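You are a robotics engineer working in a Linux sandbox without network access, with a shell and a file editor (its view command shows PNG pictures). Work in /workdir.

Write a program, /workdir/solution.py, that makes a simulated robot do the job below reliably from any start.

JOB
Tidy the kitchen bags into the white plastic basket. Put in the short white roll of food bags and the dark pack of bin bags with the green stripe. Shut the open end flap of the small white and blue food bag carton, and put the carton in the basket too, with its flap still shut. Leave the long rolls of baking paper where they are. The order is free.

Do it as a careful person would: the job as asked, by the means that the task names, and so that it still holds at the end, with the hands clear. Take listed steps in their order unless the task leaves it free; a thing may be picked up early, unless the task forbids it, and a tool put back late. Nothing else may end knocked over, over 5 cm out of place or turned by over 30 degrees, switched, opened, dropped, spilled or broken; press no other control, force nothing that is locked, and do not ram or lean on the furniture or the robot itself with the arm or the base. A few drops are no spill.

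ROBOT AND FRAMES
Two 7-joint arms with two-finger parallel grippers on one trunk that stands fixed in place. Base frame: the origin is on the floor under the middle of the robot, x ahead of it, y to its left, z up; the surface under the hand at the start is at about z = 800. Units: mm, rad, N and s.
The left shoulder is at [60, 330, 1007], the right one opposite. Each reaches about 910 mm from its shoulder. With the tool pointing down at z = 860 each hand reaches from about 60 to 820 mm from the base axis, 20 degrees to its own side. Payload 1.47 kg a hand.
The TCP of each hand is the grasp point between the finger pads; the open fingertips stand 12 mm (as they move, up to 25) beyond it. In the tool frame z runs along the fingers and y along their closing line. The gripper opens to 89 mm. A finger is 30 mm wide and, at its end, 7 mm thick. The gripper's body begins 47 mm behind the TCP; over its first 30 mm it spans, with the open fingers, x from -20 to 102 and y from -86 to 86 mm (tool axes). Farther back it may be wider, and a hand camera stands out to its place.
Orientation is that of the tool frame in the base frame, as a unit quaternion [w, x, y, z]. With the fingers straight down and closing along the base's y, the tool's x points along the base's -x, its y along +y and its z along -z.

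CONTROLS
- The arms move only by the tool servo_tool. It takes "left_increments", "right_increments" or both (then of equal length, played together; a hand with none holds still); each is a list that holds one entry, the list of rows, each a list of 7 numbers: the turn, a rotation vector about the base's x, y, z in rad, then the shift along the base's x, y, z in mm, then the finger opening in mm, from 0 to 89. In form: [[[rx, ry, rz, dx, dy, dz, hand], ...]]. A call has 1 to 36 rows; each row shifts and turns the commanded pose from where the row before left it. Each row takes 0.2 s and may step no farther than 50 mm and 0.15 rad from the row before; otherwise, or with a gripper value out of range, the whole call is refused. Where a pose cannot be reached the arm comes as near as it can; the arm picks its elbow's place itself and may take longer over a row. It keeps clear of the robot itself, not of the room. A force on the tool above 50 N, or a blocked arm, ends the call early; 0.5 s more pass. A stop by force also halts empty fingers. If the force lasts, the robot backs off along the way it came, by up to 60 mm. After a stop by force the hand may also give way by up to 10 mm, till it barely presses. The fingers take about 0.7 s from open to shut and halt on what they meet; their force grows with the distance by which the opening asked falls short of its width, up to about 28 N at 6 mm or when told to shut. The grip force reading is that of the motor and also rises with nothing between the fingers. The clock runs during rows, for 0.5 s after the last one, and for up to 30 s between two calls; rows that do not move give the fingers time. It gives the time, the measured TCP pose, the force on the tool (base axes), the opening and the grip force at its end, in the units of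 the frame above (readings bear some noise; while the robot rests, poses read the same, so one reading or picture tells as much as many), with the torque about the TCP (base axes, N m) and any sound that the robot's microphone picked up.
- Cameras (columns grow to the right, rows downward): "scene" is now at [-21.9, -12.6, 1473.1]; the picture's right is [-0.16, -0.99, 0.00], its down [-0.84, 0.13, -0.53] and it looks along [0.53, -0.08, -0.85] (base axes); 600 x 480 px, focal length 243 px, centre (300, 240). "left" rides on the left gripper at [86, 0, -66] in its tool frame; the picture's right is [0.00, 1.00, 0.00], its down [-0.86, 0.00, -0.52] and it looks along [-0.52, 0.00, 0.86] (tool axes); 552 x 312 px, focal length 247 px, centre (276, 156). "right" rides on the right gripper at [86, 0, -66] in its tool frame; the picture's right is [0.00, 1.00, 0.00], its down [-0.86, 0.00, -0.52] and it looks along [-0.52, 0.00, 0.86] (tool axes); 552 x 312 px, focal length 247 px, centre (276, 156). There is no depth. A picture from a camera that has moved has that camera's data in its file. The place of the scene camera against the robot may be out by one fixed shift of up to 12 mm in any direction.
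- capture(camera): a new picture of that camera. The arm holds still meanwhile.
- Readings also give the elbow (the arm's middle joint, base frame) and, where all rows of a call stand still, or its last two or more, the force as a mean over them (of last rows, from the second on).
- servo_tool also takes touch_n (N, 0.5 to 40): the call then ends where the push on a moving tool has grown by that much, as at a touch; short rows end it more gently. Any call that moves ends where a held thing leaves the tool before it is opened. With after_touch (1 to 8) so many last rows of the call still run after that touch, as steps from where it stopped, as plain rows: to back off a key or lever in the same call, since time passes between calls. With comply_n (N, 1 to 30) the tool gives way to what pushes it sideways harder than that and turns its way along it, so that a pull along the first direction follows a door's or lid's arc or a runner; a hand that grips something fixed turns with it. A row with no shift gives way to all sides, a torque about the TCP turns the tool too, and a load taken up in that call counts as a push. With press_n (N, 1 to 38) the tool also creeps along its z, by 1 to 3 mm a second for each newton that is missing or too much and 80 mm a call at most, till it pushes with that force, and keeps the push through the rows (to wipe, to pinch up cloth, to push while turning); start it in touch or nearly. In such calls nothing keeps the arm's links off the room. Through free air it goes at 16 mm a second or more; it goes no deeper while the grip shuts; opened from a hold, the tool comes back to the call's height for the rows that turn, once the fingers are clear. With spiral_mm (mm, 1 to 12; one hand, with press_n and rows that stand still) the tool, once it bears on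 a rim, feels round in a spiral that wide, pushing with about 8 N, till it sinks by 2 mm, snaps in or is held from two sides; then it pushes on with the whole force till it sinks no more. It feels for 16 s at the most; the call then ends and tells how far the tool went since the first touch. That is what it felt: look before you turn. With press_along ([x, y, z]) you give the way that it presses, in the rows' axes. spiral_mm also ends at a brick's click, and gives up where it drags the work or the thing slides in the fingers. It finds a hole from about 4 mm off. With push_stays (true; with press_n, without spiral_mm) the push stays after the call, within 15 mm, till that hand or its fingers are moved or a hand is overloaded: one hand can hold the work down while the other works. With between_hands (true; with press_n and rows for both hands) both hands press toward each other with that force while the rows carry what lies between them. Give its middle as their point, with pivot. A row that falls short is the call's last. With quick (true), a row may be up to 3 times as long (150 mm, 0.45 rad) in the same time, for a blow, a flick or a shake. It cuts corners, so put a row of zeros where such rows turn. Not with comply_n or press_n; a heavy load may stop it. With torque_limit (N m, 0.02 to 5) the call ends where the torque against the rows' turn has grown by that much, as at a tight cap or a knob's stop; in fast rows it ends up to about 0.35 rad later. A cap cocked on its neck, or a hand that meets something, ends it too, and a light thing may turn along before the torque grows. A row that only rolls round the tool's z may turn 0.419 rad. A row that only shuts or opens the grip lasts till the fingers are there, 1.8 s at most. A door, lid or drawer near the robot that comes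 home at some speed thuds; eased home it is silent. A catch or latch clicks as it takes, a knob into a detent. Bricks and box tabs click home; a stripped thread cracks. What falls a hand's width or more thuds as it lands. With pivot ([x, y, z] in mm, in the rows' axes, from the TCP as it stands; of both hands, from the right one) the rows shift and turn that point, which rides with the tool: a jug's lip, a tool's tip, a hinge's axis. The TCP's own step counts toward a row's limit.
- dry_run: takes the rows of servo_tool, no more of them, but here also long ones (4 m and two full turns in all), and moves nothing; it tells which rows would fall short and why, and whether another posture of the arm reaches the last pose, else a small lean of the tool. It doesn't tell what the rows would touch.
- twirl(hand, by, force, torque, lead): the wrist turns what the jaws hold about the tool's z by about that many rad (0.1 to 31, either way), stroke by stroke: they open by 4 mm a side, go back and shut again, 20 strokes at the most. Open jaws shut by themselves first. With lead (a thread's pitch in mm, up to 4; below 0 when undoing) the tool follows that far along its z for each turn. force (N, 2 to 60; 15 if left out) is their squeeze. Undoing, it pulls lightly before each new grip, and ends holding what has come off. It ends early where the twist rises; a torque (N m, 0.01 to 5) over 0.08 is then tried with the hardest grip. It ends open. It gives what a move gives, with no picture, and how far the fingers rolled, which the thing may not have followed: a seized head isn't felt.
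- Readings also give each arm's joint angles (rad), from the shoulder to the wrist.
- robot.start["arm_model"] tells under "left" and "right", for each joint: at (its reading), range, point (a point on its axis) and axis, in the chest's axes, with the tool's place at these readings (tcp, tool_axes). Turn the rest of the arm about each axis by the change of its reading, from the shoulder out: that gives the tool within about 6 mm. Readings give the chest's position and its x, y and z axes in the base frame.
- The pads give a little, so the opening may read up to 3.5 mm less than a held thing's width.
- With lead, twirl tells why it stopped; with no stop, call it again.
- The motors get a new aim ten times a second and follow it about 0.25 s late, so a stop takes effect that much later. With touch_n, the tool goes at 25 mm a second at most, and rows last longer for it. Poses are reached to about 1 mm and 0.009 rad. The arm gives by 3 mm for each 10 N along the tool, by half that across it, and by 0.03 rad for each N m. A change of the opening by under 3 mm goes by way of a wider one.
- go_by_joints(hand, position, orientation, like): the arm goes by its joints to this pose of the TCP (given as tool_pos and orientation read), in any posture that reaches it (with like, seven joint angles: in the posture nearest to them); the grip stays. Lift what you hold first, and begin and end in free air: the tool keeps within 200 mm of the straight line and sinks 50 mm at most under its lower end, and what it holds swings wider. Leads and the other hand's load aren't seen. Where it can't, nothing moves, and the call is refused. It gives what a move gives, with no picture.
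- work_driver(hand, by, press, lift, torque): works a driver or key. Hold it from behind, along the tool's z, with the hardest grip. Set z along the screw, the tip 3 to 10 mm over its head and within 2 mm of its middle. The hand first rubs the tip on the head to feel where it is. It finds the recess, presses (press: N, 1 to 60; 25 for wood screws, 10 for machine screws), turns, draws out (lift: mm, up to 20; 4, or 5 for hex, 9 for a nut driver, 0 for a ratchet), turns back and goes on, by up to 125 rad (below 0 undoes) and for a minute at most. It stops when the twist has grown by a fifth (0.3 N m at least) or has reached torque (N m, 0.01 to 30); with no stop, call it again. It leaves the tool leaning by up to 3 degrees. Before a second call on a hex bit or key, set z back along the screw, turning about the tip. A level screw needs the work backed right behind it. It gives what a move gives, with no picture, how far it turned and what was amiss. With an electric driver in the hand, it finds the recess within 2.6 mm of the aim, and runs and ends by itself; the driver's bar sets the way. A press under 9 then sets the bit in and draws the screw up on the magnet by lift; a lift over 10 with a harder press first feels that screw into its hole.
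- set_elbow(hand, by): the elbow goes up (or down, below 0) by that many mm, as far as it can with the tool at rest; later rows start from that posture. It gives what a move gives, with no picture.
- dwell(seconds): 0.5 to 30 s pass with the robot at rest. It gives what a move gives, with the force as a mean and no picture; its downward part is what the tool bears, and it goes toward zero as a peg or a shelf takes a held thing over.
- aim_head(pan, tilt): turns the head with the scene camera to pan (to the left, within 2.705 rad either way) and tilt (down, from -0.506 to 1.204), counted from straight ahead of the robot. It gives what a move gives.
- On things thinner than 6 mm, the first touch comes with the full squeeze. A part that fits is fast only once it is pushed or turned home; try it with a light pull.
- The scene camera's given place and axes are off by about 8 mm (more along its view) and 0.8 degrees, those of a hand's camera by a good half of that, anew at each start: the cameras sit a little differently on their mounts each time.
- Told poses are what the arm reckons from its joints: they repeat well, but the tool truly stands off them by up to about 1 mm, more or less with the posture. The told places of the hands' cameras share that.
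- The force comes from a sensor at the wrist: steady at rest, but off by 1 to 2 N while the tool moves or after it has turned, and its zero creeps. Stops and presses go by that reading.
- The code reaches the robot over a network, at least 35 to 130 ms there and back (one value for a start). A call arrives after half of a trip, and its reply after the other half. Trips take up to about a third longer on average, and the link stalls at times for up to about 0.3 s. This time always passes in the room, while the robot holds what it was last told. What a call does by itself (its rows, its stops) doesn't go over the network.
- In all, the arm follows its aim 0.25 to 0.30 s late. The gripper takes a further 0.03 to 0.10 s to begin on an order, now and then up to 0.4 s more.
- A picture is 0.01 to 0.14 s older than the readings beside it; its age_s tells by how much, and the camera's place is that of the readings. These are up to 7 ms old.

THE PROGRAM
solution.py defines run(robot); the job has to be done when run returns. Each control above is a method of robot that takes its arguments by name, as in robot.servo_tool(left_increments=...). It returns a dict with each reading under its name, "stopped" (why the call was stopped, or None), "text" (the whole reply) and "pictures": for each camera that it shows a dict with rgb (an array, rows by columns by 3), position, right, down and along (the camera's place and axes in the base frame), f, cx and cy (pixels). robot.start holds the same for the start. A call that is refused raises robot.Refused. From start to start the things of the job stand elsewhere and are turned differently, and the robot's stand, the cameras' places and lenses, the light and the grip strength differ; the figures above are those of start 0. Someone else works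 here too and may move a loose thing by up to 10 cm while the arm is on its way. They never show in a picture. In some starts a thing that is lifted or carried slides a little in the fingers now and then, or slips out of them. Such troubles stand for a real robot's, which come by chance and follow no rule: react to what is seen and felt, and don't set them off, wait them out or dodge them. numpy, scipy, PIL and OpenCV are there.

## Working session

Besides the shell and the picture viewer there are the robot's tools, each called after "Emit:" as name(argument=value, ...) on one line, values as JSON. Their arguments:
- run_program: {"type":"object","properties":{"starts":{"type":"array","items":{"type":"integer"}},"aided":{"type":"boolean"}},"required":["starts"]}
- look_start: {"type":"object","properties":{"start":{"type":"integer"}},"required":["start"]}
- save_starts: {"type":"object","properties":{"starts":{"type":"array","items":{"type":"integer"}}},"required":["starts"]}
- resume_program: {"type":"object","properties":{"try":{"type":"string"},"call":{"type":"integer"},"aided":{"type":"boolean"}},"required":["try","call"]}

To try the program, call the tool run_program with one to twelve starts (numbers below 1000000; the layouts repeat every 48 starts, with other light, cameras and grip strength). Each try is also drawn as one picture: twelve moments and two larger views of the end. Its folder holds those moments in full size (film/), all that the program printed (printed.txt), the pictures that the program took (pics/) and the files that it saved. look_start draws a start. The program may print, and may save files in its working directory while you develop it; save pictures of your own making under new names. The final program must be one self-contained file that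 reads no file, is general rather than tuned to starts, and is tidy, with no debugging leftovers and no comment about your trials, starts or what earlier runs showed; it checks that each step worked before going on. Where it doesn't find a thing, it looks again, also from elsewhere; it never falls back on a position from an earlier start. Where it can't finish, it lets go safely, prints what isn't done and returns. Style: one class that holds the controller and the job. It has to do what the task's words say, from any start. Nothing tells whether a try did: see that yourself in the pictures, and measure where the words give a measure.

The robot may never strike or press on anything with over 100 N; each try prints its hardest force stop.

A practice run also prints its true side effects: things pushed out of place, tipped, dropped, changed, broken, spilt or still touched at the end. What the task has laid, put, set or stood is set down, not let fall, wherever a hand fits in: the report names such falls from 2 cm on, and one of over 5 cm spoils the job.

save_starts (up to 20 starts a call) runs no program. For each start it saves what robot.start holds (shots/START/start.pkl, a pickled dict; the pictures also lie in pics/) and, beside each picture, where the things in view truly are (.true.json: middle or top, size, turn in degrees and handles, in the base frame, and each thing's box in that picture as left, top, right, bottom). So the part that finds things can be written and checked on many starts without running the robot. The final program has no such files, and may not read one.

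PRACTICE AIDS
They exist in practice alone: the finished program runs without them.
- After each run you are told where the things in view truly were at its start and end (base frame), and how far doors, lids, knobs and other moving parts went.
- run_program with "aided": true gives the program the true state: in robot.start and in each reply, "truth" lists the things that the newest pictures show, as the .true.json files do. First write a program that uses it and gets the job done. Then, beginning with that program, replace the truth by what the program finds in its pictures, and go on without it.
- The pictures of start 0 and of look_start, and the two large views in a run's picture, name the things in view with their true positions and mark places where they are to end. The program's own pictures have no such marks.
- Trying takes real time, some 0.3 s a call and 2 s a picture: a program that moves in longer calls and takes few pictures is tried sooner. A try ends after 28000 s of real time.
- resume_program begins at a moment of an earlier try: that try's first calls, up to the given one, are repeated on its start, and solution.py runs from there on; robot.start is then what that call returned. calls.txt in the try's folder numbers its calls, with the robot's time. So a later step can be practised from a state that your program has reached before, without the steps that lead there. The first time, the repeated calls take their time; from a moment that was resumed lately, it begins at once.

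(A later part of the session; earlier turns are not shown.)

Emit:
run_program(starts=[1950,1952,1953,1954,1956,1957,1958,1960,1961,1962,1964,1965], aided=false)

```text
start 1950: the program ran to its end; ended at 193 s after 103 calls; force stops 0; side effects: none; picture: runs/050_start1950/film.png
truly, at the start (base frame, mm): food bag roll middle [587.0, 56.0, 820.0], turned -161.0 degrees; white basket top [546.0, -257.0, 804.0], turned -112.0 degrees; carton flap middle [795.0, 212.0, 857.0], turned to 99.2 degrees (shut 0.0, open 170.0); food bag carton middle [684.0, 261.0, 826.0], turned -24.0 degrees; roll of bin bags middle [474.0, 203.0, 826.0], turned -4.0 degrees; white basket middle [546.0, -257.0, 857.0], turned -112.0 degrees
truly, at the end (base frame, mm): food bag roll middle [514.0, -345.0, 825.0], turned -22.0 degrees; carton flap middle [491.0, -293.0, 828.0], turned to 0.0 degrees (shut 0.0, open 170.0); food bag carton middle [526.0, -207.0, 830.0], turned -112.0 degrees; roll of bin bags middle [603.0, -237.0, 830.0], turned -112.0 degrees
truly, parts that move: carton flap turns from 0 (shut) to 170 (open) degrees: 99.2 at the start, -0 to 99.2 on the way, 0 at the end; second drawer slides from 0 (shut) to 595 (open) mm: 0 at the start, 0 to 0 on the way, 0 at the end; end cupboard door turns from 0 (shut) to 108 (open) degrees: 0 at the start, 0 to 0 on the way, 0 at the end; kitchen scale tare button slides from 0 (shut) to 2 (open) mm: -0 at the start, -0 to -0 on the way, -0 at the end; third drawer slides from 0 (shut) to 595 (open) mm: 0 at the start, 0 to 0 on the way, 0 at the end

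start 1952: the program ran to its end; ended at 164 s after 81 calls; force stops 0; side effects: none; picture: runs/050_start1952/film.png
truly, at the start (base frame, mm): food bag roll middle [374.0, 97.0, 820.0], turned -165.0 degrees; white basket top [646.0, -359.0, 804.0], turned 145.0 degrees; carton flap middle [547.0, -96.0, 857.0], turned to 99.2 degrees (shut 0.0, open 170.0); food bag carton middle [556.0, 25.0, 826.0], turned -94.0 degrees; roll of bin bags middle [287.0, 305.0, 826.0], turned 7.0 degrees; front dust tab middle [528.0, -64.0, 827.0], turned to 0.0 degrees (shut 0.0, open 150.0); unwrapped baking paper roll middle [665.0, 299.0, 825.0], turned 0.0 degrees
truly, at the end (base frame, mm): food bag roll middle [575.0, -311.0, 825.0], turned -124.0 degrees; white basket top [646.0, -359.0, 804.0], turned 145.0 degrees; food bag carton middle [712.0, -350.0, 830.0], turned -33.0 degrees; roll of bin bags middle [670.0, -414.0, 829.0], turned -35.0 degrees
truly, parts that move: carton flap turns from 0 (shut) to 170 (open) degrees: 99.2 at the start, -0 to 99.2 on the way, 0 at the end; front dust tab turns from 0 (shut) to 150 (open) degrees: 0 at the start, 0 to 0 on the way, 0 at the end; top drawer slides from 0 (shut) to 595 (open) mm: 0 at the start, 0 to 0 on the way, 0 at the end; second drawer slides from 0 (shut) to 595 (open) mm: 0 at the start, 0 to 0 on the way, 0 at the end

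start 1953: the program ran to its end; ended at 197 s after 104 calls; force stops 0; side effects: none; picture: runs/050_start1953/film.png
truly, at the start (base frame, mm): food bag roll middle [372.0, 46.0, 820.0], turned 2.0 degrees; carton flap middle [816.0, -1.0, 857.0], turned to 99.2 degrees (shut 0.0, open 170.0); food bag carton middle [760.0, 106.0, 826.0], turned -62.0 degrees; roll of bin bags middle [320.0, 296.0, 826.0], turned 102.0 degrees; unwrapped baking paper roll middle [665.0, 288.0, 825.0], turned 0.0 degrees
truly, at the end (base frame, mm): food bag roll middle [776.0, -248.0, 824.0], turned -172.0 degrees; carton flap middle [709.0, -419.0, 828.0], turned to 0.0 degrees (shut 0.0, open 170.0); food bag carton middle [801.0, -405.0, 830.0], turned -172.0 degrees; roll of bin bags middle [787.0, -319.0, 830.0], turned 8.0 degrees
truly, parts that move: carton flap turns from 0 (shut) to 170 (open) degrees: 99.2 at the start, -0 to 99.2 on the way, 0 at the end; front dust tab turns from 0 (shut) to 150 (open) degrees: 0 at the start, 0 to 0 on the way, 0 at the end; second drawer slides from 0 (shut) to 595 (open) mm: 0 at the start, 0 to 0 on the way, 0 at the end; kitchen scale tare button slides from 0 (shut) to 2 (open) mm: -0 at the start, -0 to -0 on the way, -0 at the end

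start 1954: the program ran to its end; ended at 154 s after 80 calls; force stops 0; side effects: none; picture: runs/050_start1954/film.png
truly, at the start (base frame, mm): food bag roll middle [503.0, 48.0, 820.0], turned -132.0 degrees; white basket top [531.0, -391.0, 804.0], turned -116.0 degrees; carton flap middle [843.0, 219.0, 857.0], turned to 99.2 degrees (shut 0.0, open 170.0); food bag carton middle [758.0, 133.0, 826.0], turned 45.0 degrees; roll of bin bags middle [322.0, 126.0, 826.0], turned 52.0 degrees; white basket middle [531.0, -391.0, 857.0], turned -116.0 degrees
truly, at the end (base frame, mm): food bag roll middle [484.0, -481.0, 824.0], turned -26.0 degrees; carton flap middle [542.0, -256.0, 828.0], turned to 0.0 degrees (shut 0.0, open 170.0); food bag carton middle [506.0, -341.0, 830.0], turned 67.0 degrees; roll of bin bags middle [589.0, -374.0, 830.0], turned -116.0 degrees
truly, parts that move: carton flap turns from 0 (shut) to 170 (open) degrees: 99.2 at the start, -0 to 99.2 on the way, 0 at the end; top drawer slides from 0 (shut) to 595 (open) mm: 0 at the start, 0 to 0 on the way, 0 at the end; kitchen scale tare button slides from 0 (shut) to 2 (open) mm: -0 at the start, -0 to -0 on the way, -0 at the end; second drawer slides from 0 (shut) to 595 (open) mm: 0 at the start, 0 to 0 on the way, 0 at the end; third drawer slides from 0 (shut) to 595 (open) mm: 0 at the start, 0 to 0 on the way, 0 at the end; end cupboard door turns from 0 (shut) to 108 (open) degrees: 0 at the start, 0 to 0 on the way, 0 at the end

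start 1956: the program ran to its end; ended at 203 s after 105 calls; force stops 0; side effects: none; picture: runs/050_start1956/film.png
truly, at the start (base frame, mm): food bag roll middle [612.0, 84.0, 820.0], turned -40.0 degrees; white basket top [504.0, -337.0, 804.0], turned -20.0 degrees; carton flap middle [864.0, 296.0, 857.0], turned to 99.5 degrees (shut 0.0, open 170.0); food bag carton middle [837.0, 178.0, 826.0], turned 77.0 degrees; roll of bin bags middle [359.0, 212.0, 826.0], turned 87.0 degrees; white basket middle [504.0, -337.0, 857.0], turned -20.0 degrees
truly, at the end (base frame, mm): food bag roll middle [595.0, -364.0, 825.0], turned -110.0 degrees; white basket top [504.0, -337.0, 804.0], turned -20.0 degrees; carton flap middle [568.0, -303.0, 828.0], turned to 0.0 degrees (shut 0.0, open 170.0); food bag carton middle [480.0, -273.0, 830.0], turned -19.0 degrees; roll of bin bags middle [450.0, -365.0, 830.0], turned 160.0 degrees
truly, parts that move: carton flap turns from 0 (shut) to 170 (open) degrees: 99.5 at the start, -0 to 99.8 on the way, 0 at the end; top drawer slides from 0 (shut) to 595 (open) mm: 0 at the start, 0 to 0 on the way, 0 at the end; kitchen scale tare button slides from 0 (shut) to 2 (open) mm: -0 at the start, -0 to -0 on the way, -0 at the end; second drawer slides from 0 (shut) to 595 (open) mm: 0 at the start, 0 to 0 on the way, 0 at the end; end cupboard door turns from 0 (shut) to 108 (open) degrees: 0 at the start, 0 to 0 on the way, 0 at the end

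start 1957: the program ran to its end; ended at 179 s after 97 calls; force stops 0; side effects: none; picture: runs/050_start1957/film.png
truly, at the start (base frame, mm): food bag roll middle [564.0, 161.0, 820.0], turned -177.0 degrees; white basket top [513.0, -333.0, 804.0], turned 27.0 degrees; carton flap middle [640.0, 105.0, 857.0], turned to 99.2 degrees (shut 0.0, open 170.0); food bag carton middle [735.0, 31.0, 826.0], turned 142.0 degrees; roll of bin bags middle [233.0, 166.0, 826.0], turned 100.0 degrees; white basket middle [513.0, -333.0, 857.0], turned 27.0 degrees
truly, at the end (base frame, mm): food bag roll middle [430.0, -371.0, 825.0], turned -63.0 degrees; white basket top [516.0, -332.0, 804.0], turned 27.0 degrees; carton flap middle [498.0, -394.0, 828.0], turned to 0.0 degrees (shut 0.0, open 170.0); food bag carton middle [581.0, -352.0, 830.0], turned -153.0 degrees; roll of bin bags middle [526.0, -271.0, 830.0], turned 27.0 degrees
truly, parts that move: carton flap turns from 0 (shut) to 170 (open) degrees: 99.2 at the start, -0 to 99.2 on the way, 0 at the end; rear dust tab turns from 0 (shut) to 150 (open) degrees: 0 at the start, 0 to 0 on the way, 0 at the end; front dust tab turns from 0 (shut) to 150 (open) degrees: 0 at the start, 0 to 0 on the way, 0 at the end; top drawer slides from 0 (shut) to 595 (open) mm: 0 at the start, 0 to 0 on the way, 0 at the end; kitchen scale tare button slides from 0 (shut) to 2 (open) mm: -0 at the start, -0 to -0 on the way, -0 at the end; second drawer slides from 0 (shut) to 595 (open) mm: 0 at the start, 0 to 0 on the way, 0 at the end; third drawer slides from 0 (shut) to 595 (open) mm: 0 at the start, 0 to 0 on the way, 0 at the end; end cupboard door turns from 0 (shut) to 108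 (open) degrees: 0 at the start, 0 to 0 on the way, 0 at the end

start 1958: the program ran to its end; ended at 145 s after 80 calls; force stops 0; side effects: none; picture: runs/050_start1958/film.png
truly, at the start (base frame, mm): food bag roll middle [437.0, 70.0, 820.0], turned -56.0 degrees; white basket top [652.0, -349.0, 804.0], turned -167.0 degrees; carton flap middle [592.0, 92.0, 857.0], turned to 99.2 degrees (shut 0.0, open 170.0); food bag carton middle [709.0, 60.0, 826.0], turned 165.0 degrees; roll of bin bags middle [276.0, 362.0, 826.0], turned 146.0 degrees; rear dust tab middle [616.0, 64.0, 827.0], turned to 0.0 degrees (shut 0.0, open 150.0); white basket middle [652.0, -349.0, 857.0], turned -167.0 degrees
truly, at the end (base frame, mm): food bag roll middle [746.0, -340.0, 825.0], turned -77.0 degrees; carton flap middle [513.0, -336.0, 828.0], turned to 0.0 degrees (shut 0.0, open 170.0); food bag carton middle [604.0, -318.0, 830.0], turned -169.0 degrees; roll of bin bags middle [617.0, -392.0, 829.0], turned -170.0 degrees
truly, parts that move: carton flap turns from 0 (shut) to 170 (open) degrees: 99.2 at the start, -0 to 99.2 on the way, 0 at the end; rear dust tab turns from 0 (shut) to 150 (open) degrees: 0 at the start, 0 to 0 on the way, 0 at the end; front dust tab turns from 0 (shut) to 150 (open) degrees: 0 at the start, 0 to 0 on the way, 0 at the end; second drawer slides from 0 (shut) to 595 (open) mm: 0 at the start, 0 to 0 on the way, 0 at the end; kitchen scale tare button slides from 0 (shut) to 2 (open) mm: -0 at the start, -0 to -0 on the way, -0 at the end

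start 1960: the program ran to its end; ended at 191 s after 102 calls; force stops 0; side effects: none; picture: runs/050_start1960/film.png
truly, at the start (base frame, mm): food bag roll middle [450.0, -23.0, 820.0], turned -24.0 degrees; carton flap middle [689.0, 73.0, 857.0], turned to 99.2 degrees (shut 0.0, open 170.0); food bag carton middle [787.0, 144.0, 826.0], turned -144.0 degrees; roll of bin bags middle [403.0, 177.0, 826.0], turned 85.0 degrees
truly, at the end (base frame, mm): food bag roll middle [837.0, -356.0, 825.0], turned 0.0 degrees; white basket top [841.0, -279.0, 804.0], turned 90.0 degrees; carton flap middle [743.0, -181.0, 828.0], turned to 0.0 degrees (shut 0.0, open 170.0); food bag carton middle [836.0, -182.0, 830.0], turned 179.0 degrees; roll of bin bags middle [837.0, -275.0, 830.0], turned 0.0 degrees
truly, parts that move: carton flap turns from 0 (shut) to 170 (open) degrees: 99.2 at the start, -0 to 99.2 on the way, 0 at the end; rear dust tab turns from 0 (shut) to 150 (open) degrees: 0 at the start, 0 to 0 on the way, 0 at the end; front dust tab turns from 0 (shut) to 150 (open) degrees: 0 at the start, 0 to 0 on the way, 0 at the end; second drawer slides from 0 (shut) to 595 (open) mm: 0 at the start, 0 to 0 on the way, 0 at the end; kitchen scale tare button slides from 0 (shut) to 2 (open) mm: -0 at the start, -0 to -0 on the way, -0 at the end

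start 1961: the program ran to its end; ended at 262 s after 128 calls; force stops 0; side effects: none; picture: runs/050_start1961/film.png
truly, at the start (base frame, mm): food bag roll middle [475.0, -281.0, 820.0], turned 173.0 degrees; carton flap middle [709.0, -357.0, 857.0], turned to 99.2 degrees (shut 0.0, open 170.0); food bag carton middle [756.0, -469.0, 826.0], turned 113.0 degrees; roll of bin bags middle [340.0, -149.0, 826.0], turned 25.0 degrees; white basket middle [120.0, -585.0, 857.0], turned 45.0 degrees
truly, at the end (base frame, mm): food bag roll middle [191.0, -520.0, 824.0], turned -45.0 degrees; white basket top [120.0, -585.0, 804.0], turned 45.0 degrees; carton flap middle [121.0, -517.0, 828.0], turned to 0.0 degrees (shut 0.0, open 170.0); food bag carton middle [55.0, -582.0, 830.0], turned 45.0 degrees; roll of bin bags middle [118.0, -653.0, 830.0], turned 45.0 degrees; white basket middle [120.0, -585.0, 857.0], turned 45.0 degrees; rear dust tab middle [104.0, -503.0, 831.0], turned to 0.0 degrees (shut 0.0, open 150.0)
truly, parts that move: carton flap turns from 0 (shut) to 170 (open) degrees: 99.2 at the start, -0 to 99.2 on the way, 0 at the end; rear dust tab turns from 0 (shut) to 150 (open) degrees: 0 at the start, 0 to 0 on the way, 0 at the end; top drawer slides from 0 (shut) to 595 (open) mm: 0 at the start, 0 to 0 on the way, 0 at the end; second drawer slides from 0 (shut) to 595 (open) mm: 0 at the start, 0 to 0 on the way, 0 at the end; third drawer slides from 0 (shut) to 595 (open) mm: 0 at the start, 0 to 0 on the way, 0 at the end; end cupboard door turns from 0 (shut) to 108 (open) degrees: 0 at the start, 0 to 0 on the way, 0 at the end; kitchen scale tare button slides from 0 (shut) to 2 (open) mm: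 -0 at the start, -0 to -0 on the way, -0 at the end

start 1962: the program ran to its end; ended at 190 s after 116 calls; force stops 0; side effects: none; picture: runs/050_start1962/film.png
truly, at the start (base frame, mm): food bag roll middle [398.0, 20.0, 820.0], turned -98.0 degrees; white basket top [540.0, -264.0, 804.0], turned -10.0 degrees; carton flap middle [728.0, 36.0, 857.0], turned to 99.2 degrees (shut 0.0, open 170.0); food bag carton middle [609.0, 59.0, 826.0], turned -11.0 degrees; roll of bin bags middle [381.0, 303.0, 826.0], turned -63.0 degrees; white basket middle [540.0, -264.0, 857.0], turned -10.0 degrees
truly, at the end (base frame, mm): food bag roll middle [444.0, -247.0, 824.0], turned 81.0 degrees; white basket top [540.0, -264.0, 804.0], turned -10.0 degrees; carton flap middle [507.0, -221.0, 828.0], turned to 0.0 degrees (shut 0.0, open 170.0); food bag carton middle [598.0, -236.0, 830.0], turned 171.0 degrees; roll of bin bags middle [569.0, -329.0, 829.0], turned -9.0 degrees
truly, parts that move: carton flap turns from 0 (shut) to 170 (open) degrees: 99.2 at the start, -0 to 99.2 on the way, 0 at the end; second drawer slides from 0 (shut) to 595 (open) mm: 0 at the start, 0 to 0 on the way, 0 at the end; end cupboard door turns from 0 (shut) to 108 (open) degrees: 0 at the start, 0 to 0 on the way, 0 at the end; kitchen scale tare button slides from 0 (shut) to 2 (open) mm: -0 at the start, -0 to -0 on the way, -0 at the end; top drawer slides from 0 (shut) to 595 (open) mm: 0 at the start, 0 to 0 on the way, 0 at the end
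Setback: the bin bag pack slipped from the fingers.

start 1964: the program ran to its end; ended at 196 s after 103 calls; force stops 0; side effects: none; picture: runs/050_start1964/film.png
truly, at the start (base frame, mm): food bag roll middle [407.0, 73.0, 820.0], turned -31.0 degrees; white basket top [714.0, -308.0, 804.0], turned 93.0 degrees; carton flap middle [805.0, 98.0, 857.0], turned to 99.2 degrees (shut 0.0, open 170.0); food bag carton middle [857.0, 207.0, 826.0], turned -115.0 degrees; roll of bin bags middle [320.0, 218.0, 826.0], turned 4.0 degrees
truly, at the end (base frame, mm): food bag roll middle [712.0, -209.0, 825.0], turned 3.0 degrees; carton flap middle [762.0, -250.0, 828.0], turned to 0.0 degrees (shut 0.0, open 170.0); food bag carton middle [766.0, -343.0, 830.0], turned 92.0 degrees; roll of bin bags middle [676.0, -345.0, 829.0], turned -87.0 degrees
truly, parts that move: carton flap turns from 0 (shut) to 170 (open) degrees: 99.2 at the start, -0 to 99.2 on the way, 0 at the end; front dust tab turns from 0 (shut) to 150 (open) degrees: 0 at the start, 0 to 0 on the way, 0 at the end; top drawer slides from 0 (shut) to 595 (open) mm: 0 at the start, 0 to 0 on the way, 0 at the end; second drawer slides from 0 (shut) to 595 (open) mm: 0 at the start, 0 to 0 on the way, 0 at the end; kitchen scale tare button slides from 0 (shut) to 2 (open) mm: -0 at the start, -0 to -0 on the way, -0 at the end

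start 1965: the program ran to its end; ended at 141 s after 78 calls; force stops 0; side effects: none; picture: runs/050_start1965/film.png
truly, at the start (base frame, mm): food bag roll middle [500.0, -191.0, 820.0], turned 0.0 degrees; white basket top [726.0, -442.0, 804.0], turned -172.0 degrees; carton flap middle [536.0, 28.0, 857.0], turned to 99.2 degrees (shut 0.0, open 170.0); food bag carton middle [650.0, -11.0, 826.0], turned 161.0 degrees; roll of bin bags middle [438.0, -4.0, 826.0], turned 68.0 degrees; rear dust tab middle [557.0, -1.0, 827.0], turned to 0.0 degrees (shut 0.0, open 150.0); unwrapped baking paper roll middle [715.0, 194.0, 825.0], turned 0.0 degrees
truly, at the end (base frame, mm): food bag roll middle [631.0, -452.0, 825.0], turned -82.0 degrees; white basket top [726.0, -442.0, 804.0], turned -172.0 degrees; carton flap middle [673.0, -403.0, 828.0], turned to 0.0 degrees (shut 0.0, open 170.0); food bag carton middle [765.0, -388.0, 830.0], turned -171.0 degrees; roll of bin bags middle [781.0, -483.0, 830.0], turned 7.0 degrees
truly, parts that move: carton flap turns from 0 (shut) to 170 (open) degrees: 99.2 at the start, -0 to 99.2 on the way, 0 at the end; rear dust tab turns from 0 (shut) to 150 (open) degrees: 0 at the start, 0 to 0 on the way, 0 at the end; front dust tab turns from 0 (shut) to 150 (open) degrees: 0 at the start, 0 to 0 on the way, 0 at the end; end cupboard door turns from 0 (shut) to 108 (open) degrees: 0 at the start, 0 to 0 on the way, 0 at the end; second drawer slides from 0 (shut) to 595 (open) mm: 0 at the start, 0 to 0 on the way, 0 at the end; kitchen scale tare button slides from 0 (shut) to 2 (open) mm: -0 at the start, -0 to -0 on the way, -0 at the end
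```

```bash
cd /workdir; md5sum solution.py runs/049_start967/solution.py runs/050_start1965/solution.py; for f in runs/049_*/printed.txt runs/050_*/printed.txt; do n=$(grep -c slipped $f); [ $n -gt 0 ] && echo "$f $n"; done; cat runs/049_*/printed.txt runs/050_*/printed.txt | sort | uniq -c; python3 - <<'EOF'
import glob,cv2,numpy as np
ims=[]
for d in sorted(glob.glob('runs/050_start*')):
    im=cv2.resize(cv2.imread(sorted(glob.glob(d+'/pics/*.png'))[-1]),(442,250),interpolation=cv2.INTER_AREA)
    cv2.putText(im,d[-4:],(3,14),0,.5,(0,255,0),1); ims.append(im)
cv2.imwrite('dev/v.png',np.vstack([np.hstack(ims[i:i+3]) for i in range(0,12,3)]))
EOF
```

```text
9bdb4ff2ed9a3dcc8ea208eeab2e1a77  solution.py
9bdb4ff2ed9a3dcc8ea208eeab2e1a77  runs/049_start967/solution.py
9bdb4ff2ed9a3dcc8ea208eeab2e1a77  runs/050_start1965/solution.py
runs/049_start1941/printed.txt 8
runs/049_start1944/printed.txt 6
runs/049_start1945/printed.txt 2
runs/049_start967/printed.txt 2
runs/050_start1962/printed.txt 1
      9 Setback: the bin bag pack slipped from the fingers.
      9 Setback: the carton slipped from the fingers.
      1 Setback: the food bag roll slipped from the fingers.
```

View /workdir/dev/v.png

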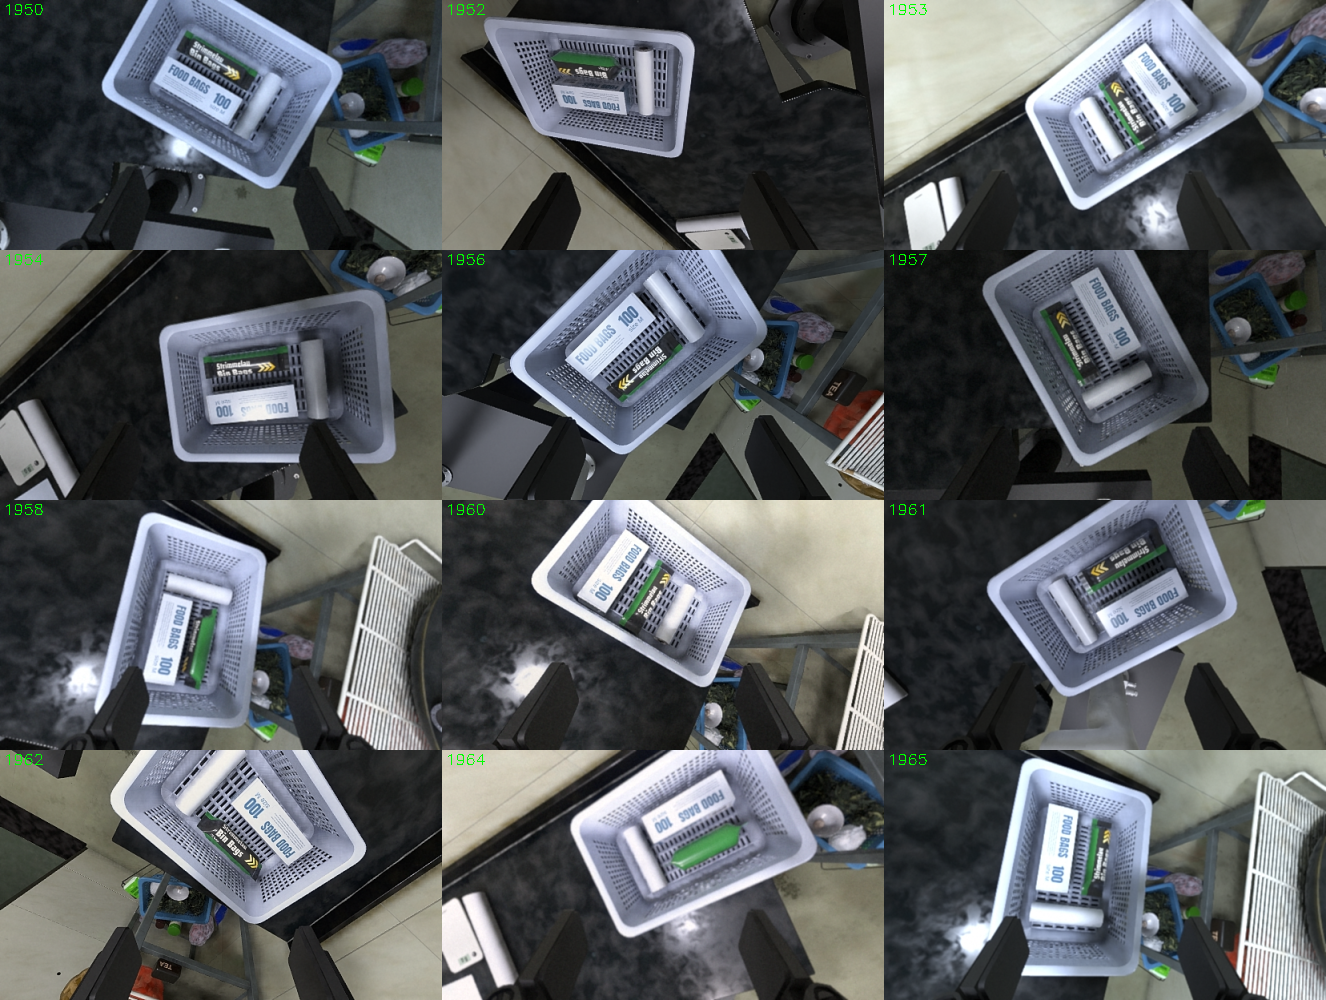

